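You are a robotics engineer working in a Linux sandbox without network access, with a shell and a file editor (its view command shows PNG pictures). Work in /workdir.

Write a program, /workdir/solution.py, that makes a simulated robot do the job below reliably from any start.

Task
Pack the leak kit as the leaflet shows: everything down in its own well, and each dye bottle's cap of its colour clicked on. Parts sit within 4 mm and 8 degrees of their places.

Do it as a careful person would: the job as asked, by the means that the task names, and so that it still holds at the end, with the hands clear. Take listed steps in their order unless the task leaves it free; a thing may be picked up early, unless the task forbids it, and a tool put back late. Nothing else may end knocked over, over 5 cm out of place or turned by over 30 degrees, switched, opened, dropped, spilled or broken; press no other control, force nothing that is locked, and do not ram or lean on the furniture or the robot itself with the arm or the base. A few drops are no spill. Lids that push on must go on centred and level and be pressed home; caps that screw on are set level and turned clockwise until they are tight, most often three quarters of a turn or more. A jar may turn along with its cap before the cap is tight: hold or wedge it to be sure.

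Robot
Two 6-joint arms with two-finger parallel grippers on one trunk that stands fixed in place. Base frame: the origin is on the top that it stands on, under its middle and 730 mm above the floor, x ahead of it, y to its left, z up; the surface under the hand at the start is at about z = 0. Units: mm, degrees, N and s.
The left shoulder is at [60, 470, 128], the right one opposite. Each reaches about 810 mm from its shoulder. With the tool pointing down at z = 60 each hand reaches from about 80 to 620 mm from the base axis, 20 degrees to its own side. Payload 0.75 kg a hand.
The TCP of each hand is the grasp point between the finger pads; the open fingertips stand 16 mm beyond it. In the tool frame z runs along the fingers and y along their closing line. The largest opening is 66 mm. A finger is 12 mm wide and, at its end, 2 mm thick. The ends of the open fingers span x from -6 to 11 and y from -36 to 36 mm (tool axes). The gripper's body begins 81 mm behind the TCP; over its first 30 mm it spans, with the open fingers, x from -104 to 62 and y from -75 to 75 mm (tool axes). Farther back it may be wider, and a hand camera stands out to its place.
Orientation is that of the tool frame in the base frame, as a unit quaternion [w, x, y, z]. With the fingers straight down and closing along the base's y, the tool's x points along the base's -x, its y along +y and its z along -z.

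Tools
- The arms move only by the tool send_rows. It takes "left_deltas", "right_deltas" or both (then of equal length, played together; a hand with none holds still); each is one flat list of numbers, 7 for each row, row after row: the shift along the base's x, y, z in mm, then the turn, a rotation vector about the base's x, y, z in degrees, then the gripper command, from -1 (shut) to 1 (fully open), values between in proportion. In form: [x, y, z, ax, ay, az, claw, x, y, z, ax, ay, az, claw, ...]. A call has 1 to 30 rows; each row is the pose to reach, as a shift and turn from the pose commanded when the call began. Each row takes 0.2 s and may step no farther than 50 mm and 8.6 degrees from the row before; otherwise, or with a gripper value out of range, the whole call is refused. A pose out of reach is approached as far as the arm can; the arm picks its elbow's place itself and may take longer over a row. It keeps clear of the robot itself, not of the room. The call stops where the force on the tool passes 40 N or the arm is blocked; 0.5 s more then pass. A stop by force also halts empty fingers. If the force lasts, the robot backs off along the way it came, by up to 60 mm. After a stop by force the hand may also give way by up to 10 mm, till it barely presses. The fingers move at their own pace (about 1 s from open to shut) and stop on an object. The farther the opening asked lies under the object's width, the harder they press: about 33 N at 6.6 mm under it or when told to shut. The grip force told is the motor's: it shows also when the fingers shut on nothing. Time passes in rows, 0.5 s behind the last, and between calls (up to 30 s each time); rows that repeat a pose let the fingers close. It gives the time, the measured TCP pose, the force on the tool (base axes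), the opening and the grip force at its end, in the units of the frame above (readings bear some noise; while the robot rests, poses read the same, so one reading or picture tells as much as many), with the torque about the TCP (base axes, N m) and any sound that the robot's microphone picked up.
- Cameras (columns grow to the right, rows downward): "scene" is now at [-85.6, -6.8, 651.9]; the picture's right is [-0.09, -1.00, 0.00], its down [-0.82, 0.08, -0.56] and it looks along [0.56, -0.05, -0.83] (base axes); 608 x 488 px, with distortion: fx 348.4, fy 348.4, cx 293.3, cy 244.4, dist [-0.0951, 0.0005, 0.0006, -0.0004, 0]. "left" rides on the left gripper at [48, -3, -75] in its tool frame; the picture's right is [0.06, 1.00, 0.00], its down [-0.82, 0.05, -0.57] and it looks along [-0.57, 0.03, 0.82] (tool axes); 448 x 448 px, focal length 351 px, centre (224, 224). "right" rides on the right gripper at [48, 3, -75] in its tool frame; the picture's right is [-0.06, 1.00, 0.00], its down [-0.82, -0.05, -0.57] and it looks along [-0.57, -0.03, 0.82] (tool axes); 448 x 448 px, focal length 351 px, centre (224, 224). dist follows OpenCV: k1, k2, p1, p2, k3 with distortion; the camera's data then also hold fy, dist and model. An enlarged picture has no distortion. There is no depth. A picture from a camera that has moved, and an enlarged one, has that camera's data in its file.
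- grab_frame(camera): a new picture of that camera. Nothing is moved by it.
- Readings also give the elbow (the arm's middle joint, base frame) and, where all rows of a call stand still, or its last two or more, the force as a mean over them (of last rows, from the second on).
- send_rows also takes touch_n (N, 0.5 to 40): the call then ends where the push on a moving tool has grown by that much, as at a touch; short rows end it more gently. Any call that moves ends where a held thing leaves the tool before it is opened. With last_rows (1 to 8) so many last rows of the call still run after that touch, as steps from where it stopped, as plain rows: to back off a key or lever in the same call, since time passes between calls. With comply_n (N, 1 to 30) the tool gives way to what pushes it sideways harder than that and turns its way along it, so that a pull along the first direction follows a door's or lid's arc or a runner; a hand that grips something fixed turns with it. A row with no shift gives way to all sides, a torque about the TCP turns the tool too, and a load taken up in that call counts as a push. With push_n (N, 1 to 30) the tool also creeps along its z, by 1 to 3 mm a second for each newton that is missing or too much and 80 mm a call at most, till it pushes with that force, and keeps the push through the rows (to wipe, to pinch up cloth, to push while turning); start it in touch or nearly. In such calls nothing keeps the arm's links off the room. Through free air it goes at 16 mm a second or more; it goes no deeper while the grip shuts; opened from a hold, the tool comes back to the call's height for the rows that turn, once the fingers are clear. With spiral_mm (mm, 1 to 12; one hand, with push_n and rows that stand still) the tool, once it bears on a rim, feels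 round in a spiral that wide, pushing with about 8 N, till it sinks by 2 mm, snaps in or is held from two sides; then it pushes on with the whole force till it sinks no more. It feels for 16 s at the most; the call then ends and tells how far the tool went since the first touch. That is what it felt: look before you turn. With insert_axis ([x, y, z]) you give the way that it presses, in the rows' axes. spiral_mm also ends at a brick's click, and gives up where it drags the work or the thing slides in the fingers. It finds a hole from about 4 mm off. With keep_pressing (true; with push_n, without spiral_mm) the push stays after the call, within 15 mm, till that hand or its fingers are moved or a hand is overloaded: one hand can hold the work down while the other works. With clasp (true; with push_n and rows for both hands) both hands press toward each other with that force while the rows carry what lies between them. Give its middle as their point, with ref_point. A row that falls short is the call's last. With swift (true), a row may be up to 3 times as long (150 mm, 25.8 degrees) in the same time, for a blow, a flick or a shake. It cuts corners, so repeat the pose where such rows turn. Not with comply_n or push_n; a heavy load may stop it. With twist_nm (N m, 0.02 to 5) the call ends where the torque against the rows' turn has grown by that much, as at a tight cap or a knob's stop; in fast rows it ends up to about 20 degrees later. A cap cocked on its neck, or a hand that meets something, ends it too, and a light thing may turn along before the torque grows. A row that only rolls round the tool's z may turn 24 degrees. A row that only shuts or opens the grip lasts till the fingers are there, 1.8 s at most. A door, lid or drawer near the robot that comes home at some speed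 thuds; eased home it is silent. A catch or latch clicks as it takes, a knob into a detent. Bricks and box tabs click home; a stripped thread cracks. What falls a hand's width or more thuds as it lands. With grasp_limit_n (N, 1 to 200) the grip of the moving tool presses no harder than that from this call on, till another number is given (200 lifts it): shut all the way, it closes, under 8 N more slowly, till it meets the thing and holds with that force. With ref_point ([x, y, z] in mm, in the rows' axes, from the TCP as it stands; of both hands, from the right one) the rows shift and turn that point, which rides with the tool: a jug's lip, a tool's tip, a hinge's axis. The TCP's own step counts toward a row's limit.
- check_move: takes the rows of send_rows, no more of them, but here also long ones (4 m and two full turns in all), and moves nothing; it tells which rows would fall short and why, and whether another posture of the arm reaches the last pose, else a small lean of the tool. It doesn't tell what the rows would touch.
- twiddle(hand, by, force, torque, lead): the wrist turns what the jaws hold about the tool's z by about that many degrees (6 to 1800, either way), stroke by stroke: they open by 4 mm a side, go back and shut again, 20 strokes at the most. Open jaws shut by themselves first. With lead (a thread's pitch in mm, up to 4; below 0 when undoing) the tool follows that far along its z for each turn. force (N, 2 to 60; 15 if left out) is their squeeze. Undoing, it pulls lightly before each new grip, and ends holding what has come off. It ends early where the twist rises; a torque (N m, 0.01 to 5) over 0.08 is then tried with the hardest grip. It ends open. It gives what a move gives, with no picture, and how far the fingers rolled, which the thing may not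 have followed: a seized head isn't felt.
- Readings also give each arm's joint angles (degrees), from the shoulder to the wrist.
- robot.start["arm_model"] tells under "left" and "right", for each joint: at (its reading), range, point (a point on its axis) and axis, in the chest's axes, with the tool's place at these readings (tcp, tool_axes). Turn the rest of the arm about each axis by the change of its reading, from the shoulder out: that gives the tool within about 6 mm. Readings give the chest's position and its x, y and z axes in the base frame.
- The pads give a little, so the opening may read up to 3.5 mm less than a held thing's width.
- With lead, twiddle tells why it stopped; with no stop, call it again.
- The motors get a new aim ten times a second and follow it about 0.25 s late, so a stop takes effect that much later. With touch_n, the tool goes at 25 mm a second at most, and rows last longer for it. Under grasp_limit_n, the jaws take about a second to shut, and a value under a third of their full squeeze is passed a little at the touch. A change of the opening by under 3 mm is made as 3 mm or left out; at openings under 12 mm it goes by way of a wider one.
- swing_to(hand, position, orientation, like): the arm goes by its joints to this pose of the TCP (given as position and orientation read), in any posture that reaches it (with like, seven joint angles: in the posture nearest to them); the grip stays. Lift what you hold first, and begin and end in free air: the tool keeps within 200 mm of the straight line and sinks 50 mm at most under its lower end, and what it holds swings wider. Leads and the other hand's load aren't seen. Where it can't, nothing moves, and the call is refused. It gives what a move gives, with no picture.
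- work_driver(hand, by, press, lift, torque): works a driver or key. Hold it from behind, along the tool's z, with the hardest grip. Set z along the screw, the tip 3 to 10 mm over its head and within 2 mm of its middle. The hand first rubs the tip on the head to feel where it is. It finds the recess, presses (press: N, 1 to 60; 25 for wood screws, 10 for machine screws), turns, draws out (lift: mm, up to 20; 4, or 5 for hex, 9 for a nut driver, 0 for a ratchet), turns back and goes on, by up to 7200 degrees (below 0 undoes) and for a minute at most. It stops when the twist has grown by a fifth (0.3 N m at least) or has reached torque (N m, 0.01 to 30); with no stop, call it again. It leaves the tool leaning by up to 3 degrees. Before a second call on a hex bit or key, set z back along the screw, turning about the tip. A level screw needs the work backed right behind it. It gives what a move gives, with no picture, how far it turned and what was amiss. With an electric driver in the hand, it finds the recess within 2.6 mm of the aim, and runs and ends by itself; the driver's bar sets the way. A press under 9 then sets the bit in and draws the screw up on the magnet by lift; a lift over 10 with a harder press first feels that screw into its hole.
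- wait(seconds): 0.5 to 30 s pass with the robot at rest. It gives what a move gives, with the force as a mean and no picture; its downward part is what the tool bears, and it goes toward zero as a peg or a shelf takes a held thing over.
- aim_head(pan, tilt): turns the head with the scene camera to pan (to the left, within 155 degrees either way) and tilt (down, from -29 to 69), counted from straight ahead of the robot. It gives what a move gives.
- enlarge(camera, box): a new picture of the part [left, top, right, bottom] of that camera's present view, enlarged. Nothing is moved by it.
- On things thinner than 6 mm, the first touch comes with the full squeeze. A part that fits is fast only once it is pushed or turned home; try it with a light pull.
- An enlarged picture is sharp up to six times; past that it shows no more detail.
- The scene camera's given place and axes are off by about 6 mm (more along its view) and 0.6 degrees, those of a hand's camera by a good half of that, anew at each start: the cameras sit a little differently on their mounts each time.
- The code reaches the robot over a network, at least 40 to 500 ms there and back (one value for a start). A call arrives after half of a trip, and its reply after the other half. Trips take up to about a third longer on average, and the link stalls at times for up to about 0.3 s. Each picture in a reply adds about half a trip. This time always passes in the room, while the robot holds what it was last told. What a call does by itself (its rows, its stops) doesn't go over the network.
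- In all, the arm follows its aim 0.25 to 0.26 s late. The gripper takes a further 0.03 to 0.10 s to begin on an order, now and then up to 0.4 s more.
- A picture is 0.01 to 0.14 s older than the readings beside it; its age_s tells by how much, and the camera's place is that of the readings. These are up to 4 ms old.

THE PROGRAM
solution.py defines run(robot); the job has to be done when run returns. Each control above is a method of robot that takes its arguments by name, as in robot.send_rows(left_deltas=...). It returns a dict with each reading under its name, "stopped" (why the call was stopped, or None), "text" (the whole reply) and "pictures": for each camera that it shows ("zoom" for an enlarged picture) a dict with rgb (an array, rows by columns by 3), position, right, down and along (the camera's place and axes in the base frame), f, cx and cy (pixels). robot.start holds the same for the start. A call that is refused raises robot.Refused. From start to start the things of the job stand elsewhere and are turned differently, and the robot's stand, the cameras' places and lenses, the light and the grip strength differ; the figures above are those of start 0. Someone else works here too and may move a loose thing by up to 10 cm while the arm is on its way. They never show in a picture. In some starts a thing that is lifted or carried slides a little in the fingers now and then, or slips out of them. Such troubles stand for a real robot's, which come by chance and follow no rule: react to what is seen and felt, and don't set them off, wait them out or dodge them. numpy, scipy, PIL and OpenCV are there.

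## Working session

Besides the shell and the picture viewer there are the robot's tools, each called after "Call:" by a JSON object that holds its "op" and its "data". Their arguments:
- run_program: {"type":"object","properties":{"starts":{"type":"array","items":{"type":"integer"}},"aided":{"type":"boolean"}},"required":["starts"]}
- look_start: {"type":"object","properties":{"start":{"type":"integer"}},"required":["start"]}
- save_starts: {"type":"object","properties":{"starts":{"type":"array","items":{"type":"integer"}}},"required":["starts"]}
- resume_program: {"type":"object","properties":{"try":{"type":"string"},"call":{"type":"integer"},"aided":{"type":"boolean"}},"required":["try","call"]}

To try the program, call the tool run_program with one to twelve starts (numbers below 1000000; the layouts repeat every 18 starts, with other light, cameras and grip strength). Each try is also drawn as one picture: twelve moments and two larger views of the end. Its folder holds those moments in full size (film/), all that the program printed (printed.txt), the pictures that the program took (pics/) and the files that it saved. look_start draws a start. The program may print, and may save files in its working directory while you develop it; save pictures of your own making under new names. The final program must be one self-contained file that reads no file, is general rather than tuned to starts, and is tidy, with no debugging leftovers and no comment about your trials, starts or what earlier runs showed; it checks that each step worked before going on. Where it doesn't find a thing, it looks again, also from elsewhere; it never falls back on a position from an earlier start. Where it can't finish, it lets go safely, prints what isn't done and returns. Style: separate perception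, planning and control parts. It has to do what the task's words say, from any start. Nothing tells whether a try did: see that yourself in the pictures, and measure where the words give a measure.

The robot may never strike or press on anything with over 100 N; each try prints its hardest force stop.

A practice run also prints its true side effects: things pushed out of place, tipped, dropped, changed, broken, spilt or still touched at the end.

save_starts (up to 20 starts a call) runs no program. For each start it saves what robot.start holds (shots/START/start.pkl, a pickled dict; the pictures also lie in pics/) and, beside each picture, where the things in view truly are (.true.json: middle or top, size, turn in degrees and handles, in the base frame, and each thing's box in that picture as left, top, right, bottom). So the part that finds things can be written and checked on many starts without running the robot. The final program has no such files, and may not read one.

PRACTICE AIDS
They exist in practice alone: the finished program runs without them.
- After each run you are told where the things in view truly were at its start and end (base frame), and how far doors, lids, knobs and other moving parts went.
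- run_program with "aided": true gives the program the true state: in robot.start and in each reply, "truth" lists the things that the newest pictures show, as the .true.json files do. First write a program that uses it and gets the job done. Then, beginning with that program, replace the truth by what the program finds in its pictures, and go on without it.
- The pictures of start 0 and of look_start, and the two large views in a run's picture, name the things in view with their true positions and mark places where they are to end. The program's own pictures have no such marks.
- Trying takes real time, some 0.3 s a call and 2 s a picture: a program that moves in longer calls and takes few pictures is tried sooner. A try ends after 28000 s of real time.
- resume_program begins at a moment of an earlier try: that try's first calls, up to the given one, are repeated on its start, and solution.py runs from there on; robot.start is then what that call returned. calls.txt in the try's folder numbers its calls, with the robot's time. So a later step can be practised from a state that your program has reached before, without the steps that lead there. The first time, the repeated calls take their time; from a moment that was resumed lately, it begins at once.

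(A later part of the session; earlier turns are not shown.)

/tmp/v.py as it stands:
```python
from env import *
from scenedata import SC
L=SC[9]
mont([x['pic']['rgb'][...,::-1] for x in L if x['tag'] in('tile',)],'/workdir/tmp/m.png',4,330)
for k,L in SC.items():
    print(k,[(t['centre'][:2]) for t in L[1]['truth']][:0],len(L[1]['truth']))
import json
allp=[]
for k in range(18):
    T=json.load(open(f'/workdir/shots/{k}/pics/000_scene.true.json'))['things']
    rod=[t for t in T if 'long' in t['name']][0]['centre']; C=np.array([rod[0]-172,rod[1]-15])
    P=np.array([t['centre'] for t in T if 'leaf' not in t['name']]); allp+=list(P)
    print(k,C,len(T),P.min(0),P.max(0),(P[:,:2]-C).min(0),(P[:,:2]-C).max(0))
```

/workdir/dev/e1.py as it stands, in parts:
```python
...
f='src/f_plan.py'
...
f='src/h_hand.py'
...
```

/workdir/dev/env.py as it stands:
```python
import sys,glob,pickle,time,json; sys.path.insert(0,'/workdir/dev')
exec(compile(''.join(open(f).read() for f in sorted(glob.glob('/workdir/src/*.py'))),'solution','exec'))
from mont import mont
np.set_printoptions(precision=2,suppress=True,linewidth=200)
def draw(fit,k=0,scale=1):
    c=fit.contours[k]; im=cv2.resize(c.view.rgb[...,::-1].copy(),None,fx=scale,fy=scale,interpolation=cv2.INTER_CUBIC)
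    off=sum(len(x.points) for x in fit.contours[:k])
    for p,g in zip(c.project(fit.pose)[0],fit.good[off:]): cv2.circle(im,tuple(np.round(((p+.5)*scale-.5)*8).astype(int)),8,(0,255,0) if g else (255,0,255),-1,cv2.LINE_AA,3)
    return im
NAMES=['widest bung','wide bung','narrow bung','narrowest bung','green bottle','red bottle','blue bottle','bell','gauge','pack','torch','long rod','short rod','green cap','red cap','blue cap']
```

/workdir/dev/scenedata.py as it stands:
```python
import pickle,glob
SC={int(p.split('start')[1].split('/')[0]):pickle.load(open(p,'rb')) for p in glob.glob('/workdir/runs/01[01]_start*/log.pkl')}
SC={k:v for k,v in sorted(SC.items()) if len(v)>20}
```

Call:
{"op": "run_program", "data": {"starts": [130,131,132,133,134,135,136,137,138,139,140,141]}}

```text
start 130: the program ran to its end; ended at 1375 s after 910 calls; force stops 0; side effects: none; picture: runs/039_start130/film.png
truly, at the start (base frame, mm): widest drain bung middle [484.0, 331.0, 37.0], turned -87.0 degrees; wide drain bung middle [429.0, -282.0, 37.0], turned 95.0 degrees; narrow drain bung middle [475.0, 235.0, 37.0], turned -96.0 degrees; narrowest drain bung middle [582.0, -474.0, 37.0], turned 55.0 degrees; dye bottle middle [383.0, 329.0, 48.0], turned 54.0 degrees; dye bottle middle [307.0, -331.0, 14.0], turned 102.0 degrees; dye bottle middle [334.0, 177.0, 36.0], turned 136.0 degrees; sniffer bell middle [573.0, -354.0, 38.0], turned 142.0 degrees; pressure gauge middle [667.0, -471.0, 25.0], turned 151.0 degrees; smoke pellet pack middle [628.0, 308.0, 30.0], turned 41.0 degrees; purple torch middle [655.0, -210.0, 31.0], turned 90.0 degrees; long listening rod middle [655.0, -55.0, 26.0], turned 90.0 degrees; short listening rod middle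 [655.0, 100.0, 26.0], turned 90.0 degrees; bottle cap middle [690.0, -87.0, 22.0], turned 33.0 degrees; bottle cap middle [712.0, 193.0, 21.0], turned 156.0 degrees; bottle cap middle [493.0, -346.0, 22.0], turned -20.0 degrees
truly, at the end (base frame, mm): widest drain bung middle [424.0, -187.0, 49.0], turned -91.0 degrees; wide drain bung middle [421.0, -121.0, 49.0], turned -89.0 degrees; narrow drain bung middle [423.0, -64.0, 49.0], turned -90.0 degrees; narrowest drain bung middle [422.0, -16.0, 49.0], turned 88.0 degrees; dye bottle middle [487.0, -195.0, 56.0], turned -172.0 degrees; dye bottle middle [487.0, -144.0, 56.0], turned -52.0 degrees; dye bottle middle [486.0, -95.0, 56.0], turned -107.0 degrees; sniffer bell middle [423.0, 45.0, 52.0], turned -84.0 degrees; pressure gauge middle [486.0, -26.0, 40.0], turned 90.0 degrees; smoke pellet pack middle [487.0, 53.0, 42.0], turned 91.0 degrees; purple torch middle [549.0, -157.0, 41.0], turned 90.0 degrees; long listening rod middle [536.0, -1.0, 41.0], turned 90.0 degrees; short listening rod middle [565.0, -1.0, 41.0], turned 90.0 degrees; bottle cap middle [487.0, -195.0, 88.0], turned -144.0 degrees; bottle cap middle [487.0, -144.0, 88.0], turned -149.0 degrees; bottle cap middle [486.0, -95.0, 88.0], turned -152.0 degrees
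setback: it is not where it was
The kit is packed.

start 131: the program ran to its end; ended at 1830 s after 1256 calls; force stops 0; side effects: none; picture: runs/039_start131/film.png
truly, at the start (base frame, mm): widest drain bung middle [525.0, 381.0, 37.0], turned 117.0 degrees; wide drain bung middle [426.0, -314.0, 37.0], turned -119.0 degrees; narrow drain bung middle [482.0, 262.0, 37.0], turned -62.0 degrees; narrowest drain bung middle [603.0, -432.0, 37.0], turned -175.0 degrees; dye bottle middle [643.0, 312.0, 48.0], turned 3.0 degrees; dye bottle middle [329.0, -320.0, 36.0], turned 74.0 degrees; dye bottle middle [379.0, 277.0, 48.0], turned 10.0 degrees; sniffer bell middle [703.0, -374.0, 38.0], turned -140.0 degrees; pressure gauge middle [488.0, -412.0, 25.0], turned 41.0 degrees; smoke pellet pack middle [451.0, 382.0, 30.0], turned 45.0 degrees; purple torch middle [655.0, -160.0, 31.0], turned 90.0 degrees; long listening rod middle [655.0, -5.0, 26.0], turned 90.0 degrees; short listening rod middle [655.0, 150.0, 26.0], turned 90.0 degrees; bottle cap middle [565.0, -337.0, 22.0], turned -100.0 degrees; bottle cap middle [582.0, 211.0, 22.0], turned -46.0 degrees; bottle cap middle [545.0, -254.0, 22.0], turned -110.0 degrees
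truly, at the end (base frame, mm): widest drain bung middle [423.0, -137.0, 49.0], turned -87.0 degrees; wide drain bung middle [423.0, -71.0, 49.0], turned 91.0 degrees; narrow drain bung middle [422.0, -14.0, 49.0], turned -90.0 degrees; narrowest drain bung middle [421.0, 33.0, 49.0], turned -88.0 degrees; dye bottle middle [488.0, -144.0, 56.0], turned 106.0 degrees; dye bottle middle [487.0, -95.0, 56.0], turned -97.0 degrees; dye bottle middle [487.0, -45.0, 56.0], turned 101.0 degrees; sniffer bell middle [423.0, 95.0, 52.0], turned -19.0 degrees; pressure gauge middle [489.0, 27.0, 40.0], turned 90.0 degrees; smoke pellet pack middle [488.0, 104.0, 42.0], turned 89.0 degrees; purple torch middle [549.0, -104.0, 41.0], turned 90.0 degrees; long listening rod middle [534.0, 52.0, 41.0], turned 90.0 degrees; short listening rod middle [564.0, 50.0, 41.0], turned 90.0 degrees; bottle cap middle [488.0, -144.0, 88.0], turned -104.0 degrees; bottle cap middle [487.0, -95.0, 88.0], turned 47.0 degrees; bottle cap middle [487.0, -45.0, 88.0], turned -173.0 degrees
setback: the fingers are blocked
setback: it does not go in
The kit is packed.

start 132: the program ran to its end; ended at 6805 s after 3506 calls; force stops 1, the hardest at 40 N; side effects: none; picture: runs/039_start132/film.png
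truly, at the start (base frame, mm): widest drain bung middle [547.0, 277.0, 37.0], turned -162.0 degrees; wide drain bung middle [283.0, -246.0, 25.0], turned 160.0 degrees; narrow drain bung middle [278.0, 337.0, 25.0], turned -156.0 degrees; narrowest drain bung middle [448.0, -355.0, 37.0], turned 101.0 degrees; dye bottle middle [645.0, 399.0, 48.0], turned -81.0 degrees; dye bottle middle [395.0, -183.0, 48.0], turned -91.0 degrees; dye bottle middle [385.0, 332.0, 48.0], turned -137.0 degrees; sniffer bell middle [366.0, -368.0, 38.0], turned -17.0 degrees; pressure gauge middle [548.0, -273.0, 25.0], turned 16.0 degrees; smoke pellet pack middle [474.0, 368.0, 30.0], turned -61.0 degrees; purple torch middle [605.0, -110.0, 31.0], turned 90.0 degrees; long listening rod middle [605.0, 45.0, 26.0], turned 90.0 degrees; short listening rod middle [606.0, 200.0, 26.0], turned 90.0 degrees; bottle cap middle [614.0, -355.0, 22.0], turned 66.0 degrees; bottle cap middle [612.0, 351.0, 22.0], turned 175.0 degrees; bottle cap middle [619.0, -207.0, 22.0], turned -104.0 degrees
truly, at the end (base frame, mm): widest drain bung middle [366.0, -46.0, 51.0], turned -97.0 degrees; wide drain bung middle [374.0, 18.0, 52.0], turned -97.0 degrees; narrow drain bung middle [381.0, 76.0, 54.0], turned -96.0 degrees; narrowest drain bung middle [388.0, 123.0, 54.0], turned 83.0 degrees; dye bottle middle [430.0, -62.0, 57.0], turned 119.0 degrees; dye bottle middle [435.0, -13.0, 58.0], turned 143.0 degrees; dye bottle middle [442.0, 37.0, 60.0], turned -117.0 degrees; sniffer bell middle [366.0, -368.0, 38.0], turned -17.0 degrees; pressure gauge middle [449.0, 106.0, 45.0], turned 84.0 degrees; smoke pellet pack middle [460.0, 185.0, 59.0], turned -98.0 degrees; purple torch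 middle [494.0, -30.0, 43.0], turned 83.0 degrees; long listening rod middle [499.0, 127.0, 47.0], turned 83.0 degrees; short listening rod middle [529.0, 122.0, 47.0], turned 83.0 degrees; bottle cap middle [430.0, -63.0, 89.0], turned -84.0 degrees; bottle cap middle [435.0, -14.0, 90.0], turned 129.0 degrees; bottle cap middle [441.0, 36.0, 92.0], turned -140.0 degrees
setback: it does not go in
setback: the arm did not arrive
setback: stopped in row 18 (right hand): the force on the tool passed its limit at 40 N (the readings are from after the stop); the commanded pose is now the measured one
setback: the arm did not arrive
setback: the arm did not arrive
setback: the fingers did not close on it
setback: the arm did not arrive
setback: the arm did not arrive
setback: the arm did not arrive
setback: the arm did not arrive
setback: the arm did not arrive
setback: the arm did not arrive
setback: the arm did not arrive
setback: the arm did not arrive
setback: the arm did not arrive
setback: it is not where it was
setback: it is not where it was
setback: it is not where it was
setback: it is not where it was
setback: it is not where it was
setback: it is not where it was
setback: it is not where it was
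setback: it is not where it was
setback: it is not where it was
setback: it is not where it was
setback: it is not where it was
setback: it is not where it was
setback: it is not where it was
setback: it is not where it was
setback: it is not where it was
setback: it is not where it was
setback: it is not where it was
setback: it is not where it was
setback: it is not where it was
setback: it is not where it was
setback: it is not where it was
setback: it is not where it was
setback: the bell is not found
setback: it is not where it was
setback: it does not go in
setback: it does not go in
setback: it does not go in
setback: it does not go in
setback: it is not where it was
setback: it is not where it was
setback: it is not where it was
setback: it is not where it was
setback: it is not where it was
setback: it is not where it was
setback: it is not where it was
setback: the fingers did not close on it
setback: it is not where it was
setback: the fingers did not close on it
setback: it is not where it was
setback: it is not where it was
setback: it is not where it was
setback: it is not where it was
setback: it is not where it was
setback: it is not where it was
setback: it is not where it was
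Not packed: pack, bell

start 133: the program ran to its end; ended at 1163 s after 868 calls; force stops 0; side effects: none; picture: runs/039_start133/film.png
truly, at the start (base frame, mm): widest drain bung middle [638.0, 416.0, 37.0], turned -55.0 degrees; wide drain bung middle [282.0, -174.0, 28.0], turned 146.0 degrees; narrow drain bung middle [309.0, 353.0, 37.0], turned 11.0 degrees; narrowest drain bung middle [595.0, -172.0, 37.0], turned 7.0 degrees; dye bottle middle [465.0, 386.0, 48.0], turned 21.0 degrees; dye bottle middle [364.0, -115.0, 48.0], turned 46.0 degrees; dye bottle middle [422.0, 281.0, 48.0], turned 124.0 degrees; sniffer bell middle [323.0, -294.0, 38.0], turned -24.0 degrees; pressure gauge middle [545.0, -312.0, 25.0], turned 175.0 degrees; smoke pellet pack middle [492.0, 471.0, 30.0], turned -6.0 degrees; purple torch middle [605.0, -60.0, 31.0], turned 90.0 degrees; long listening rod middle [605.0, 95.0, 26.0], turned 90.0 degrees; short listening rod middle [606.0, 250.0, 26.0], turned 90.0 degrees; bottle cap middle [638.0, -314.0, 22.0], turned 159.0 degrees; bottle cap middle [650.0, 347.0, 22.0], turned 119.0 degrees; bottle cap middle [391.0, -301.0, 22.0], turned -164.0 degrees
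truly, at the end (base frame, mm): widest drain bung middle [374.0, -37.0, 49.0], turned 90.0 degrees; wide drain bung middle [373.0, 29.0, 49.0], turned 95.0 degrees; narrow drain bung middle [372.0, 86.0, 49.0], turned 90.0 degrees; narrowest drain bung middle [374.0, 131.0, 50.0], turned 88.0 degrees; dye bottle middle [439.0, -46.0, 56.0], turned -99.0 degrees; dye bottle middle [437.0, 4.0, 56.0], turned 17.0 degrees; dye bottle middle [439.0, 56.0, 56.0], turned 168.0 degrees; sniffer bell middle [374.0, 193.0, 52.0], turned -82.0 degrees; pressure gauge middle [439.0, 126.0, 40.0], turned 90.0 degrees; smoke pellet pack middle [437.0, 203.0, 42.0], turned 90.0 degrees; purple torch middle [500.0, -7.0, 41.0], turned 90.0 degrees; long listening rod middle [486.0, 150.0, 41.0], turned 90.0 degrees; short listening rod middle [517.0, 148.0, 41.0], turned 90.0 degrees; bottle cap middle [439.0, -46.0, 88.0], turned -103.0 degrees; bottle cap middle [437.0, 4.0, 88.0], turned 154.0 degrees; bottle cap middle [439.0, 56.0, 88.0], turned -151.0 degrees
The kit is packed.

start 134: the program ran to its end; ended at 1191 s after 879 calls; force stops 1, the hardest at 40 N; side effects: none; picture: runs/039_start134/film.png
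truly, at the start (base frame, mm): widest drain bung middle [602.0, 290.0, 37.0], turned 56.0 degrees; wide drain bung middle [362.0, -226.0, 37.0], turned 140.0 degrees; narrow drain bung middle [397.0, 179.0, 37.0], turned 108.0 degrees; narrowest drain bung middle [575.0, -427.0, 37.0], turned 25.0 degrees; dye bottle middle [547.0, 219.0, 48.0], turned 112.0 degrees; dye bottle middle [339.0, -291.0, 48.0], turned 45.0 degrees; dye bottle middle [275.0, 226.0, 36.0], turned -124.0 degrees; sniffer bell middle [438.0, -418.0, 38.0], turned 85.0 degrees; pressure gauge middle [467.0, -320.0, 25.0], turned 0.0 degrees; smoke pellet pack middle [568.0, 373.0, 30.0], turned -21.0 degrees; purple torch middle [605.0, -160.0, 31.0], turned 90.0 degrees; long listening rod middle [605.0, -5.0, 26.0], turned 90.0 degrees; short listening rod middle [605.0, 150.0, 26.0], turned 90.0 degrees; bottle cap middle [577.0, -238.0, 22.0], turned -92.0 degrees; bottle cap middle [552.0, 176.0, 22.0], turned -179.0 degrees; bottle cap middle [551.0, -291.0, 22.0], turned 28.0 degrees
truly, at the end (base frame, mm): widest drain bung middle [373.0, -138.0, 49.0], turned -96.0 degrees; wide drain bung middle [373.0, -72.0, 50.0], turned -89.0 degrees; narrow drain bung middle [373.0, -15.0, 49.0], turned -85.0 degrees; narrowest drain bung middle [374.0, 31.0, 50.0], turned 90.0 degrees; dye bottle middle [439.0, -146.0, 56.0], turned -51.0 degrees; dye bottle middle [437.0, -95.0, 56.0], turned 16.0 degrees; dye bottle middle [439.0, -46.0, 56.0], turned -37.0 degrees; sniffer bell middle [373.0, 94.0, 52.0], turned 85.0 degrees; pressure gauge middle [438.0, 25.0, 40.0], turned 90.0 degrees; smoke pellet pack middle [439.0, 102.0, 42.0], turned 90.0 degrees; purple torch middle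 [500.0, -107.0, 41.0], turned 90.0 degrees; long listening rod middle [486.0, 50.0, 41.0], turned 90.0 degrees; short listening rod middle [516.0, 48.0, 41.0], turned 90.0 degrees; bottle cap middle [439.0, -146.0, 88.0], turned -103.0 degrees; bottle cap middle [437.0, -95.0, 88.0], turned 160.0 degrees; bottle cap middle [439.0, -46.0, 88.0], turned -168.0 degrees
setback: stopped in row 3 (left hand): the force on the tool passed its limit at 40 N (the readings are from after the stop); the commanded pose is now the measured one
The kit is packed.

start 135: the program ran to its end; ended at 1348 s after 932 calls; force stops 0; side effects: none; picture: runs/039_start135/film.png
truly, at the start (base frame, mm): widest drain bung middle [340.0, 323.0, 37.0], turned -10.0 degrees; wide drain bung middle [282.0, -374.0, 25.0], turned 63.0 degrees; narrow drain bung middle [416.0, 154.0, 37.0], turned -135.0 degrees; narrowest drain bung middle [488.0, -442.0, 37.0], turned -89.0 degrees; dye bottle middle [444.0, 223.0, 48.0], turned 56.0 degrees; dye bottle middle [414.0, -368.0, 48.0], turned 75.0 degrees; dye bottle middle [257.0, 182.0, 14.0], turned -88.0 degrees; sniffer bell middle [609.0, -395.0, 38.0], turned 86.0 degrees; pressure gauge middle [453.0, -288.0, 25.0], turned -144.0 degrees; smoke pellet pack middle [504.0, 152.0, 30.0], turned -178.0 degrees; purple torch middle [605.0, -210.0, 31.0], turned 90.0 degrees; long listening rod middle [605.0, -55.0, 26.0], turned 90.0 degrees; short listening rod middle [605.0, 100.0, 26.0], turned 90.0 degrees; bottle cap middle [572.0, -124.0, 22.0], turned -66.0 degrees; bottle cap middle [564.0, -54.0, 22.0], turned 137.0 degrees; bottle cap middle [574.0, -475.0, 22.0], turned 27.0 degrees
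truly, at the end (base frame, mm): widest drain bung middle [371.0, -187.0, 49.0], turned 91.0 degrees; wide drain bung middle [374.0, -121.0, 50.0], turned -90.0 degrees; narrow drain bung middle [373.0, -63.0, 50.0], turned 91.0 degrees; narrowest drain bung middle [374.0, -16.0, 49.0], turned -91.0 degrees; dye bottle middle [436.0, -195.0, 56.0], turned -136.0 degrees; dye bottle middle [437.0, -146.0, 56.0], turned -16.0 degrees; dye bottle middle [437.0, -95.0, 56.0], turned 56.0 degrees; sniffer bell middle [372.0, 46.0, 52.0], turned 131.0 degrees; pressure gauge middle [437.0, -26.0, 40.0], turned 90.0 degrees; smoke pellet pack middle [438.0, 54.0, 42.0], turned 90.0 degrees; purple torch middle [496.0, -157.0, 41.0], turned 90.0 degrees; long listening rod middle [485.0, -1.0, 41.0], turned 90.0 degrees; short listening rod middle [515.0, 1.0, 41.0], turned 90.0 degrees; bottle cap middle [436.0, -195.0, 88.0], turned 180.0 degrees; bottle cap middle [437.0, -146.0, 88.0], turned -70.0 degrees; bottle cap middle [437.0, -95.0, 88.0], turned -118.0 degrees
The kit is packed.

start 136: the program ran to its end; ended at 1775 s after 1003 calls; force stops 0; side effects: none; picture: runs/039_start136/film.png
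truly, at the start (base frame, mm): widest drain bung middle [549.0, 168.0, 37.0], turned -18.0 degrees; wide drain bung middle [365.0, -300.0, 37.0], turned 90.0 degrees; narrow drain bung middle [273.0, 210.0, 25.0], turned 40.0 degrees; narrowest drain bung middle [457.0, -343.0, 37.0], turned 171.0 degrees; dye bottle middle [345.0, 319.0, 48.0], turned 64.0 degrees; dye bottle middle [284.0, -322.0, 36.0], turned -119.0 degrees; dye bottle middle [331.0, 199.0, 48.0], turned 170.0 degrees; sniffer bell middle [624.0, -460.0, 38.0], turned -24.0 degrees; pressure gauge middle [476.0, -466.0, 25.0], turned -14.0 degrees; smoke pellet pack middle [607.0, 282.0, 30.0], turned 82.0 degrees; purple torch middle [605.0, -210.0, 31.0], turned 90.0 degrees; long listening rod middle [605.0, -55.0, 26.0], turned 90.0 degrees; short listening rod middle [605.0, 100.0, 26.0], turned 90.0 degrees; bottle cap middle [655.0, -134.0, 22.0], turned -106.0 degrees; bottle cap middle [507.0, 260.0, 22.0], turned 70.0 degrees; bottle cap middle [541.0, -258.0, 22.0], turned 94.0 degrees
truly, at the end (base frame, mm): widest drain bung middle [372.0, -188.0, 50.0], turned -90.0 degrees; wide drain bung middle [373.0, -121.0, 49.0], turned -91.0 degrees; narrow drain bung middle [373.0, -65.0, 49.0], turned -89.0 degrees; narrowest drain bung middle [372.0, -17.0, 49.0], turned -94.0 degrees; dye bottle middle [437.0, -196.0, 56.0], turned -85.0 degrees; dye bottle middle [438.0, -145.0, 56.0], turned -8.0 degrees; dye bottle middle [437.0, -97.0, 56.0], turned -82.0 degrees; sniffer bell middle [372.0, 44.0, 52.0], turned 86.0 degrees; pressure gauge middle [436.0, -25.0, 40.0], turned 90.0 degrees; smoke pellet pack middle [436.0, 54.0, 42.0], turned 90.0 degrees; purple torch middle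 [498.0, -155.0, 41.0], turned 90.0 degrees; long listening rod middle [483.0, 0.0, 41.0], turned 90.0 degrees; short listening rod middle [515.0, 0.0, 41.0], turned 90.0 degrees; bottle cap middle [437.0, -196.0, 88.0], turned 180.0 degrees; bottle cap middle [438.0, -145.0, 88.0], turned 103.0 degrees; bottle cap middle [437.0, -97.0, 88.0], turned -107.0 degrees
setback: stopped in row 1 (right hand): the held thing left the tool; the commanded pose is now the measured one
setback: stopped in row 1 (right hand): the held thing left the tool; the commanded pose is now the measured one
setback: it is not where it was
setback: stopped in row 8 (right hand): the held thing left the tool; the commanded pose is now the measured one
setback: stopped in row 4 (right hand): the held thing left the tool; the commanded pose is now the measured one
setback: stopped in row 3 (right hand): the held thing left the tool; the commanded pose is now the measured one
setback: the fingers are blocked
The kit is packed.

start 137: the program ran to its end; ended at 1145 s after 772 calls; force stops 0; side effects: none; picture: runs/039_start137/film.png
truly, at the start (base frame, mm): widest drain bung middle [486.0, 256.0, 37.0], turned -107.0 degrees; wide drain bung middle [277.0, -351.0, 25.0], turned -67.0 degrees; narrow drain bung middle [423.0, 134.0, 37.0], turned 149.0 degrees; narrowest drain bung middle [473.0, -402.0, 37.0], turned 132.0 degrees; dye bottle middle [608.0, 256.0, 48.0], turned -150.0 degrees; dye bottle middle [354.0, -265.0, 48.0], turned -105.0 degrees; dye bottle middle [289.0, 217.0, 36.0], turned -142.0 degrees; sniffer bell middle [368.0, -471.0, 38.0], turned 170.0 degrees; pressure gauge middle [458.0, -309.0, 25.0], turned -170.0 degrees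; smoke pellet pack middle [321.0, 318.0, 30.0], turned 22.0 degrees; purple torch middle [605.0, -210.0, 31.0], turned 90.0 degrees; long listening rod middle [605.0, -55.0, 26.0], turned 90.0 degrees; short listening rod middle [605.0, 100.0, 26.0], turned 90.0 degrees; bottle cap middle [532.0, -267.0, 22.0], turned -1.0 degrees; bottle cap middle [583.0, 343.0, 22.0], turned 51.0 degrees; bottle cap middle [609.0, -393.0, 22.0], turned 0.0 degrees
truly, at the end (base frame, mm): widest drain bung middle [372.0, -187.0, 49.0], turned -90.0 degrees; wide drain bung middle [372.0, -121.0, 49.0], turned -90.0 degrees; narrow drain bung middle [373.0, -65.0, 49.0], turned 90.0 degrees; narrowest drain bung middle [374.0, -17.0, 50.0], turned -90.0 degrees; dye bottle middle [437.0, -195.0, 56.0], turned -60.0 degrees; dye bottle middle [437.0, -147.0, 56.0], turned 105.0 degrees; dye bottle middle [437.0, -96.0, 56.0], turned -24.0 degrees; sniffer bell middle [372.0, 44.0, 52.0], turned -54.0 degrees; pressure gauge middle [437.0, -27.0, 40.0], turned 91.0 degrees; smoke pellet pack middle [438.0, 53.0, 42.0], turned -90.0 degrees; purple torch middle [496.0, -156.0, 41.0], turned 90.0 degrees; long listening rod middle [483.0, -2.0, 41.0], turned 90.0 degrees; short listening rod middle [515.0, -1.0, 41.0], turned 90.0 degrees; bottle cap middle [437.0, -195.0, 88.0], turned -73.0 degrees; bottle cap middle [437.0, -147.0, 88.0], turned 158.0 degrees; bottle cap middle [437.0, -96.0, 88.0], turned -175.0 degrees
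The kit is packed.

start 138: the program ran to its end; ended at 1454 s after 846 calls; force stops 0; side effects: none; picture: runs/039_start138/film.png
truly, at the start (base frame, mm): widest drain bung middle [470.0, 374.0, 37.0], turned -46.0 degrees; wide drain bung middle [277.0, -219.0, 25.0], turned -165.0 degrees; narrow drain bung middle [403.0, 258.0, 37.0], turned -28.0 degrees; dye bottle middle [549.0, 270.0, 48.0], turned -18.0 degrees; dye bottle middle [269.0, -282.0, 36.0], turned -154.0 degrees; dye bottle middle [320.0, 310.0, 48.0], turned -10.0 degrees; sniffer bell middle [452.0, -209.0, 38.0], turned 179.0 degrees; pressure gauge middle [627.0, -316.0, 25.0], turned -97.0 degrees; smoke pellet pack middle [645.0, 345.0, 30.0], turned 127.0 degrees; purple torch middle [605.0, -110.0, 31.0], turned 90.0 degrees; long listening rod middle [605.0, 45.0, 26.0], turned 90.0 degrees; short listening rod middle [606.0, 200.0, 26.0], turned 90.0 degrees; bottle cap middle [440.0, -284.0, 22.0], turned 102.0 degrees; bottle cap middle [562.0, 373.0, 22.0], turned -136.0 degrees; bottle cap middle [644.0, -96.0, 22.0], turned -78.0 degrees; leak kit case middle [433.0, 30.0, 29.0], turned 90.0 degrees
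truly, at the end (base frame, mm): widest drain bung middle [374.0, -87.0, 49.0], turned -90.0 degrees; wide drain bung middle [374.0, -23.0, 50.0], turned -88.0 degrees; narrow drain bung middle [373.0, 36.0, 49.0], turned 90.0 degrees; narrowest drain bung middle [374.0, 82.0, 49.0], turned -90.0 degrees; dye bottle middle [438.0, -95.0, 56.0], turned 129.0 degrees; dye bottle middle [438.0, -45.0, 56.0], turned 72.0 degrees; dye bottle middle [437.0, 6.0, 56.0], turned 34.0 degrees; sniffer bell middle [373.0, 143.0, 52.0], turned -91.0 degrees; pressure gauge middle [439.0, 74.0, 40.0], turned 90.0 degrees; smoke pellet pack middle [437.0, 153.0, 42.0], turned 91.0 degrees; purple torch middle [497.0, -57.0, 41.0], turned 90.0 degrees; long listening rod middle [486.0, 99.0, 41.0], turned 90.0 degrees; short listening rod middle [516.0, 99.0, 41.0], turned 89.0 degrees; bottle cap middle [438.0, -95.0, 88.0], turned -152.0 degrees; bottle cap middle [438.0, -45.0, 88.0], turned 100.0 degrees; bottle cap middle [437.0, 6.0, 88.0], turned 159.0 degrees
The kit is packed.

start 139: the program ran to its end; ended at 1594 s after 931 calls; force stops 0; side effects: none; picture: runs/039_start139/film.png
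truly, at the start (base frame, mm): widest drain bung middle [379.0, 304.0, 37.0], turned -156.0 degrees; wide drain bung middle [385.0, -309.0, 37.0], turned 13.0 degrees; narrow drain bung middle [439.0, 136.0, 37.0], turned -18.0 degrees; narrowest drain bung middle [369.0, -453.0, 37.0], turned 97.0 degrees; dye bottle middle [526.0, 227.0, 48.0], turned -151.0 degrees; dye bottle middle [315.0, -372.0, 14.0], turned 89.0 degrees; dye bottle middle [454.0, 195.0, 48.0], turned 12.0 degrees; sniffer bell middle [524.0, -393.0, 38.0], turned -85.0 degrees; pressure gauge middle [698.0, -326.0, 25.0], turned 46.0 degrees; smoke pellet pack middle [508.0, 287.0, 30.0], turned 87.0 degrees; purple torch middle [655.0, -210.0, 31.0], turned 90.0 degrees; long listening rod middle [655.0, -55.0, 26.0], turned 90.0 degrees; short listening rod middle [655.0, 100.0, 26.0], turned 90.0 degrees; bottle cap middle [587.0, -434.0, 22.0], turned -125.0 degrees; bottle cap middle [651.0, 311.0, 22.0], turned -13.0 degrees; bottle cap middle [508.0, -266.0, 22.0], turned -62.0 degrees
truly, at the end (base frame, mm): widest drain bung middle [423.0, -188.0, 51.0], turned 90.0 degrees; wide drain bung middle [422.0, -121.0, 49.0], turned -90.0 degrees; narrow drain bung middle [422.0, -64.0, 49.0], turned -88.0 degrees; narrowest drain bung middle [423.0, -19.0, 50.0], turned -93.0 degrees; dye bottle middle [487.0, -196.0, 56.0], turned 72.0 degrees; dye bottle middle [488.0, -146.0, 56.0], turned -43.0 degrees; dye bottle middle [487.0, -95.0, 56.0], turned 39.0 degrees; sniffer bell middle [423.0, 44.0, 52.0], turned 4.0 degrees; pressure gauge middle [487.0, -26.0, 40.0], turned 90.0 degrees; smoke pellet pack middle [487.0, 53.0, 42.0], turned -88.0 degrees; purple torch middle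 [546.0, -156.0, 41.0], turned 90.0 degrees; long listening rod middle [535.0, -2.0, 41.0], turned 90.0 degrees; short listening rod middle [566.0, 0.0, 41.0], turned 90.0 degrees; bottle cap middle [487.0, -196.0, 88.0], turned -108.0 degrees; bottle cap middle [488.0, -146.0, 88.0], turned 172.0 degrees; bottle cap middle [487.0, -95.0, 88.0], turned -157.0 degrees
The kit is packed.

start 140: the program ran to its end; ended at 1337 s after 803 calls; force stops 0; side effects: none; picture: runs/039_start140/film.png
truly, at the start (base frame, mm): widest drain bung middle [629.0, 201.0, 37.0], turned -87.0 degrees; wide drain bung middle [275.0, -382.0, 25.0], turned 108.0 degrees; narrow drain bung middle [365.0, 160.0, 37.0], turned 90.0 degrees; narrowest drain bung middle [541.0, -407.0, 37.0], turned -52.0 degrees; dye bottle middle [523.0, 256.0, 48.0], turned -147.0 degrees; dye bottle middle [366.0, -273.0, 48.0], turned -177.0 degrees; dye bottle middle [245.0, 260.0, 14.0], turned 88.0 degrees; sniffer bell middle [631.0, -448.0, 38.0], turned -7.0 degrees; pressure gauge middle [467.0, -370.0, 25.0], turned 0.0 degrees; smoke pellet pack middle [474.0, 281.0, 30.0], turned 4.0 degrees; purple torch middle [605.0, -210.0, 31.0], turned 90.0 degrees; long listening rod middle [605.0, -55.0, 26.0], turned 90.0 degrees; short listening rod middle [605.0, 100.0, 26.0], turned 90.0 degrees; bottle cap middle [501.0, -255.0, 22.0], turned -166.0 degrees; bottle cap middle [620.0, 289.0, 22.0], turned -128.0 degrees; bottle cap middle [410.0, -465.0, 22.0], turned -150.0 degrees
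truly, at the end (base frame, mm): widest drain bung middle [374.0, -187.0, 50.0], turned -90.0 degrees; wide drain bung middle [372.0, -121.0, 49.0], turned 91.0 degrees; narrow drain bung middle [372.0, -64.0, 49.0], turned -93.0 degrees; narrowest drain bung middle [374.0, -16.0, 50.0], turned -89.0 degrees; dye bottle middle [439.0, -195.0, 56.0], turned 19.0 degrees; dye bottle middle [438.0, -145.0, 56.0], turned -28.0 degrees; dye bottle middle [437.0, -94.0, 56.0], turned 146.0 degrees; sniffer bell middle [374.0, 45.0, 52.0], turned 144.0 degrees; pressure gauge middle [437.0, -25.0, 40.0], turned 90.0 degrees; smoke pellet pack middle [439.0, 53.0, 42.0], turned -90.0 degrees; purple torch middle [499.0, -155.0, 41.0], turned 90.0 degrees; long listening rod middle [484.0, 0.0, 41.0], turned 90.0 degrees; short listening rod middle [514.0, 1.0, 41.0], turned 90.0 degrees; bottle cap middle [439.0, -195.0, 88.0], turned -42.0 degrees; bottle cap middle [438.0, -145.0, 88.0], turned 77.0 degrees; bottle cap middle [437.0, -94.0, 88.0], turned -172.0 degrees
The kit is packed.

start 141: the program ran to its end; ended at 1156 s after 818 calls; force stops 0; side effects: none; picture: runs/039_start141/film.png
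truly, at the start (base frame, mm): widest drain bung middle [548.0, 422.0, 37.0], turned -1.0 degrees; wide drain bung middle [414.0, -181.0, 37.0], turned 130.0 degrees; narrow drain bung middle [312.0, 342.0, 37.0], turned 30.0 degrees; dye bottle middle [451.0, 300.0, 48.0], turned -178.0 degrees; dye bottle middle [392.0, -256.0, 48.0], turned 33.0 degrees; dye bottle middle [386.0, 274.0, 48.0], turned 68.0 degrees; sniffer bell middle [654.0, -218.0, 38.0], turned 98.0 degrees; pressure gauge middle [439.0, -371.0, 25.0], turned 149.0 degrees; smoke pellet pack middle [635.0, 389.0, 30.0], turned 157.0 degrees; purple torch middle [605.0, -110.0, 31.0], turned 90.0 degrees; long listening rod middle [605.0, 45.0, 26.0], turned 90.0 degrees; short listening rod middle [606.0, 200.0, 26.0], turned 90.0 degrees; bottle cap middle [330.0, -356.0, 22.0], turned 114.0 degrees; bottle cap middle [644.0, 134.0, 22.0], turned 79.0 degrees; bottle cap middle [535.0, -160.0, 22.0], turned -21.0 degrees; leak kit case middle [433.0, 30.0, 29.0], turned 90.0 degrees
truly, at the end (base frame, mm): widest drain bung middle [374.0, -87.0, 49.0], turned -86.0 degrees; wide drain bung middle [373.0, -22.0, 49.0], turned 90.0 degrees; narrow drain bung middle [373.0, 34.0, 49.0], turned -90.0 degrees; narrowest drain bung middle [373.0, 81.0, 50.0], turned 90.0 degrees; dye bottle middle [437.0, -96.0, 56.0], turned 115.0 degrees; dye bottle middle [437.0, -47.0, 56.0], turned -13.0 degrees; dye bottle middle [438.0, 4.0, 56.0], turned 138.0 degrees; sniffer bell middle [374.0, 145.0, 52.0], turned -142.0 degrees; pressure gauge middle [438.0, 74.0, 40.0], turned 90.0 degrees; smoke pellet pack middle [438.0, 153.0, 42.0], turned -91.0 degrees; purple torch middle [499.0, -57.0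, 41.0], turned 90.0 degrees; long listening rod middle [486.0, 100.0, 41.0], turned 90.0 degrees; short listening rod middle [514.0, 98.0, 41.0], turned 90.0 degrees; bottle cap middle [437.0, -96.0, 88.0], turned 179.0 degrees; bottle cap middle [437.0, -47.0, 88.0], turned -162.0 degrees; bottle cap middle [438.0, 4.0, 88.0], turned -164.0 degrees
setback: stopped in row 7 (left hand): the held thing left the tool; the commanded pose is now the measured one
The kit is packed.
```

```bash
cd /workdir && cmp solution.py tmp/sol_039.py; cat dev/v.py | head -40; ls runs/039_start132/film | head -20
```

```text
import glob,cv2,numpy as np,json,re,sys
run='/workdir/runs/035_start115'
fs=sorted(glob.glob(run+'/pics/*_right.png'),key=lambda f:int(f.split('/')[-1].split('_')[0])); num=lambda f:int(f.split('/')[-1].split('_')[0])
fs=[f for f in fs if 250<num(f)<560]; print([num(f) for f in fs])
pick=fs[:7]+fs[7:22:4]+fs[22:29]+fs[29::3][:6]
ims=[]
for f in pick:
    im=cv2.resize(cv2.imread(f),(300,300),interpolation=cv2.INTER_AREA); cv2.putText(im,str(num(f)),(3,16),0,.6,(255,255,255),2); ims.append(im)
ims+=[ims[0]*0]*(-len(ims)%6); cv2.imwrite('/workdir/tmp/m.png',np.vstack([np.hstack(ims[i:i+6]) for i in range(0,len(ims),6)]))
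00_0s.png
01_118s.png
02_302s.png
03_700s.png
04_1068s.png
05_1630s.png
06_2486s.png
07_3077s.png
08_3796s.png
09_4662s.png
10_5725s.png
11_6805s.png
```

View /workdir/runs/039_start132/film.png

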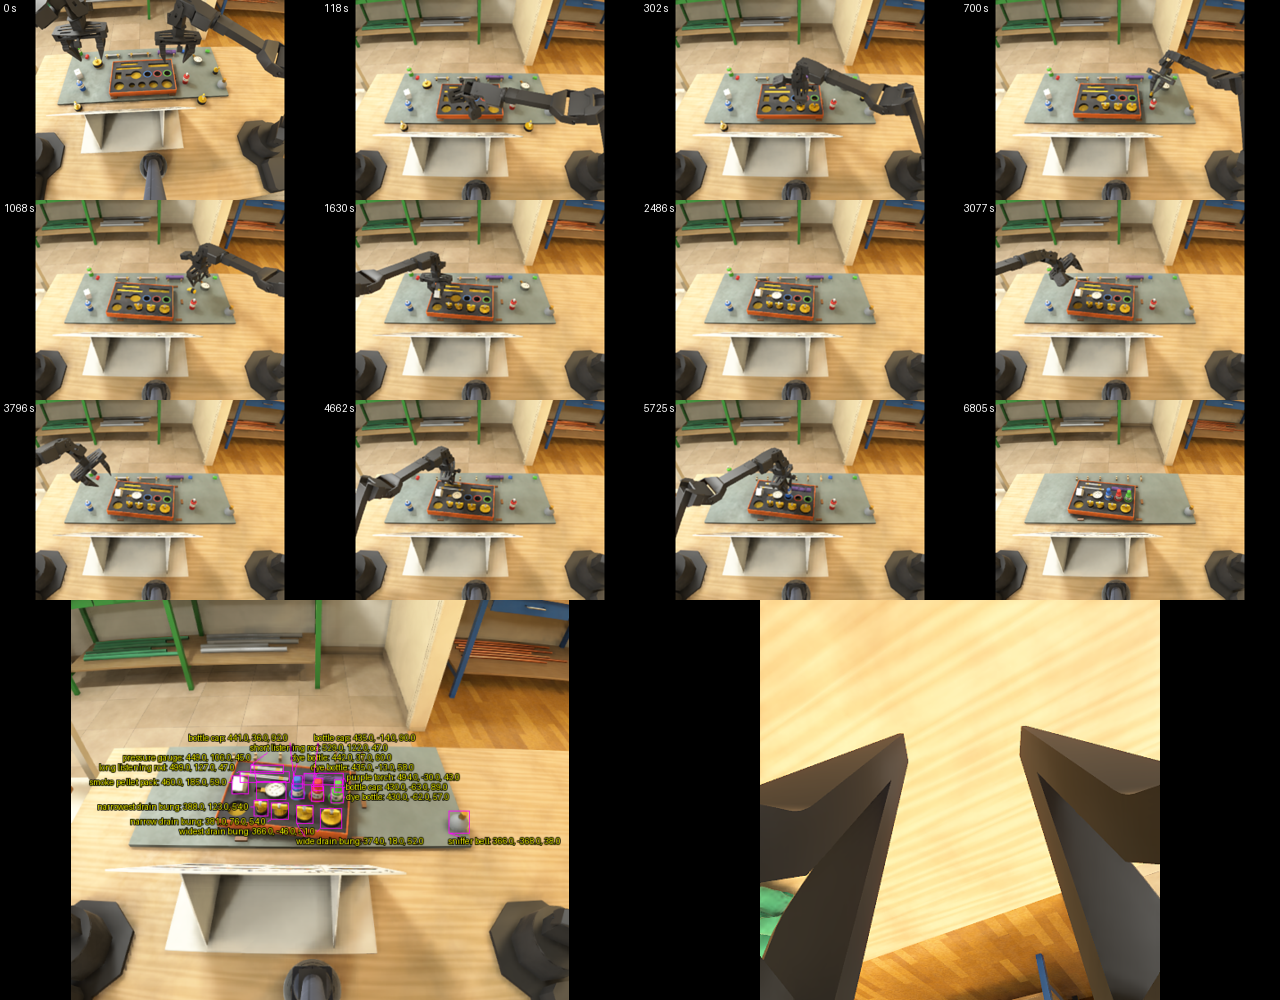

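```bash
cd /workdir && cat > dev/seq.py <<'E'
import sys,glob
def seq(run,most=99999):
    L=[l.split() for l in open(f'/workdir/runs/{run}/calls.txt') if len(l.split())>3][:most]
    s=''.join({'send_rows':'.','grab_frame':'G','enlarge':'z','swing_to':'s','aim_head':'a'}[l[3]] for l in L)
    P=sorted(glob.glob(f'/workdir/runs/{run}/pics/*.png'),key=lambda f:int(f.split('/')[-1].split('_')[0]))[3:]
    k=0; out=''
    for i,c in enumerate(s):
        if c in 'Gz' and k<len(P):
            n=P[k].split('/')[-1][:-4]
            if c=='z' and s[i-1]!='z': out+='\n#%s %ss p%s '%(L[i][0],L[i][1],n.split('_')[0])
            if c=='G': c='%s%s'%(n.split('_')[1][0].upper(),n.split('_')[0])
            k+=1
        out+=c
    return out
if __name__=='__main__': print(seq(sys.argv[1],int(sys.argv[2])))
E
python3 dev/seq.py 039_start132 620
```

```text
s.s.aS008
#7 13.9s p009 zzzzzzzzzzzzzzzzzzzzz.L034..L038..L042.L045..L049.L052.L054....R061..R065.R067..R072.R074..R078.R081
#65 136.3s p082 zzz.s..L091.L093....L099...L105......L112.....L119
#97 196.9s p120 zzz.s.R127.R129....R135..R139...R143.......R152....R157.
#132 260.3s p160 zzzzs.R166.R169.....R175.R178......R185....R191.
#162 308.8s p193 zzzzs.L199.L202....L207.L209............L223....L229.
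#197 363.2s p231 zzzzs.R237.R240....R245..R249..R252.......R260..................R281.R283.......R291.R293...R298.R300.......R308.......R316..........R328.R330.R332......R340...R344.R346......R353..R357...R361.R363...R367.R369....R374...R379.R381.R383...R387.R389.......R397...R402...R406.R408.....R414...R418.R420..R423...R428.R430.....R436...R440.R442.R444...R448..R452.......R460.......R468.........R479
#433 708.7s p480 zzz.
#437 715.1s p484 zzzzzzzzzzzzs.R499.R501.........R511.R513..R516.......R524....R530.R532.........R542.R544.......R552.......R561........R570.R572.......R580......R588..........R599.R601.......R609.R611..........R623.R625..R628..s..s..s.......
#593 969.1s p646 zzz..s
#599 978.5s p652 zzz.
#603 982.5s p656 zzzzzzzzzzzzzzzs.R674
```

```bash
cd /workdir && cat > dev/v39.py <<'E'
import numpy as np,glob,cv2,sys
# start: (long rod x,y at the start), then x,y,z,yaw of the 16 parts at the end, as the run reported them
D={130:((655,-55),"424 -187 49 -91 421 -121 49 -89 423 -64 49 -90 422 -16 49 88 487 -195 56 0 487 -144 56 0 486 -95 56 0 423 45 52 0 486 -26 40 90 487 53 42 91 549 -157 41 90 536 -1 41 90 565 -1 41 90 487 -195 88 0 487 -144 88 0 486 -95 88 0"),
131:((655,-5),"423 -137 49 -87 423 -71 49 91 422 -14 49 -90 421 33 49 -88 488 -144 56 0 487 -95 56 0 487 -45 56 0 423 95 52 0 489 27 40 90 488 104 42 89 549 -104 41 90 534 52 41 90 564 50 41 90 488 -144 88 0 487 -95 88 0 487 -45 88 0"),
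133:((605,95),"374 -37 49 90 373 29 49 95 372 86 49 90 374 131 50 88 439 -46 56 0 437 4 56 0 439 56 56 0 374 193 52 0 439 126 40 90 437 203 42 90 500 -7 41 90 486 150 41 90 517 148 41 90 439 -46 88 0 437 4 88 0 439 56 88 0"),
134:((605,-5),"373 -138 49 -96 373 -72 50 -89 373 -15 49 -85 374 31 50 90 439 -146 56 0 437 -95 56 0 439 -46 56 0 373 94 52 0 438 25 40 90 439 102 42 90 500 -107 41 90 486 50 41 90 516 48 41 90 439 -146 88 0 437 -95 88 0 439 -46 88 0"),
135:((605,-55),"371 -187 49 91 374 -121 50 -90 373 -63 50 91 374 -16 49 -91 436 -195 56 0 437 -146 56 0 437 -95 56 0 372 46 52 0 437 -26 40 90 438 54 42 90 496 -157 41 90 485 -1 41 90 515 1 41 90 436 -195 88 0 437 -146 88 0 437 -95 88 0"),
136:((605,-55),"372 -188 50 -90 373 -121 49 -91 373 -65 49 -89 372 -17 49 -94 437 -196 56 0 438 -145 56 0 437 -97 56 0 372 44 52 0 436 -25 40 90 436 54 42 90 498 -155 41 90 483 0 41 90 515 0 41 90 437 -196 88 0 438 -145 88 0 437 -97 88 0"),
137:((605,-55),"372 -187 49 -90 372 -121 49 -90 373 -65 49 90 374 -17 50 -90 437 -195 56 0 437 -147 56 0 437 -96 56 0 372 44 52 0 437 -27 40 91 438 53 42 -90 496 -156 41 90 483 -2 41 90 515 -1 41 90 437 -195 88 0 437 -147 88 0 437 -96 88 0"),
138:((605,45),"374 -87 49 -90 374 -23 50 -88 373 36 49 90 374 82 49 -90 438 -95 56 0 438 -45 56 0 437 6 56 0 373 143 52 0 439 74 40 90 437 153 42 91 497 -57 41 90 486 99 41 90 516 99 41 89 438 -95 88 0 438 -45 88 0 437 6 88 0"),
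139:((655,-55),"423 -188 51 90 422 -121 49 -90 422 -64 49 -88 423 -19 50 -93 487 -196 56 0 488 -146 56 0 487 -95 56 0 423 44 52 0 487 -26 40 90 487 53 42 -88 546 -156 41 90 535 -2 41 90 566 0 41 90 487 -196 88 0 488 -146 88 0 487 -95 88 0"),
140:((605,-55),"374 -187 50 -90 372 -121 49 91 372 -64 49 -93 374 -16 50 -89 439 -195 56 0 438 -145 56 0 437 -94 56 0 374 45 52 0 437 -25 40 90 439 53 42 -90 499 -155 41 90 484 0 41 90 514 1 41 90 439 -195 88 0 438 -145 88 0 437 -94 88 0"),
141:((605,45),"374 -87 49 -86 373 -22 49 90 373 34 49 -90 373 81 50 90 437 -96 56 0 437 -47 56 0 438 4 56 0 374 145 52 0 438 74 40 90 438 153 42 -91 499 -57 41 90 486 100 41 90 514 98 41 90 437 -96 88 0 437 -47 88 0 438 4 88 0")}
N='widest wide narrow narrowest g r b bell gauge pack torch long short gc rc bc'.split()
W=np.array([(-61.5,-117,49),(-61.5,-51,49),(-61.5,5,49),(-61.5,53,49),(3.5,-125,56),(3.5,-75,56),(3.5,-25,56),(-61.5,115,52),(3.5,45,40),(3.5,123,42),(63.5,-85,41),(50.5,70,41),(80.5,70,41),(3.5,-125,88),(3.5,-75,88),(3.5,-25,88)])
ims=[]
for k,((x,y),s) in D.items():
    a=np.array(s.split(),float).reshape(16,4); e=np.linalg.norm(a[:,:3]-W-[x-172,y-15,0],axis=1); t=np.abs(a[[0,1,2,3,8,9,10,11,12],3]%180-90)
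    print(k,'worst %.1f mm (%s), %d deg'%(e.max(),N[e.argmax()],t.max()))
    z=sorted(glob.glob(f'/workdir/runs/039_start{k}/pics/*zoom.png'),key=lambda f:int(f.split('/')[-1].split('_')[0]))[-4]
    im=cv2.imread(z)[95:395,44:564].copy(); cv2.putText(im,str(k),(3,18),0,.7,(255,255,255),2); ims.append(im)
ims+=[ims[0]*0]; cv2.imwrite('/workdir/tmp/m.png',np.vstack([np.hstack(ims[i:i+3]) for i in range(0,12,3)]))
E
python3 dev/v39.py
```

```text
130 worst 3.2 mm (torch), 2 deg
131 worst 3.2 mm (gauge), 3 deg
133 worst 4.0 mm (torch), 5 deg
134 worst 4.0 mm (torch), 6 deg
135 worst 2.7 mm (wide), 1 deg
136 worst 2.1 mm (b), 4 deg
137 worst 2.7 mm (narrowest), 1 deg
138 worst 3.4 mm (wide), 2 deg
139 worst 2.7 mm (widest), 3 deg
140 worst 2.9 mm (narrowest), 3 deg
141 worst 3.2 mm (torch), 4 deg
```

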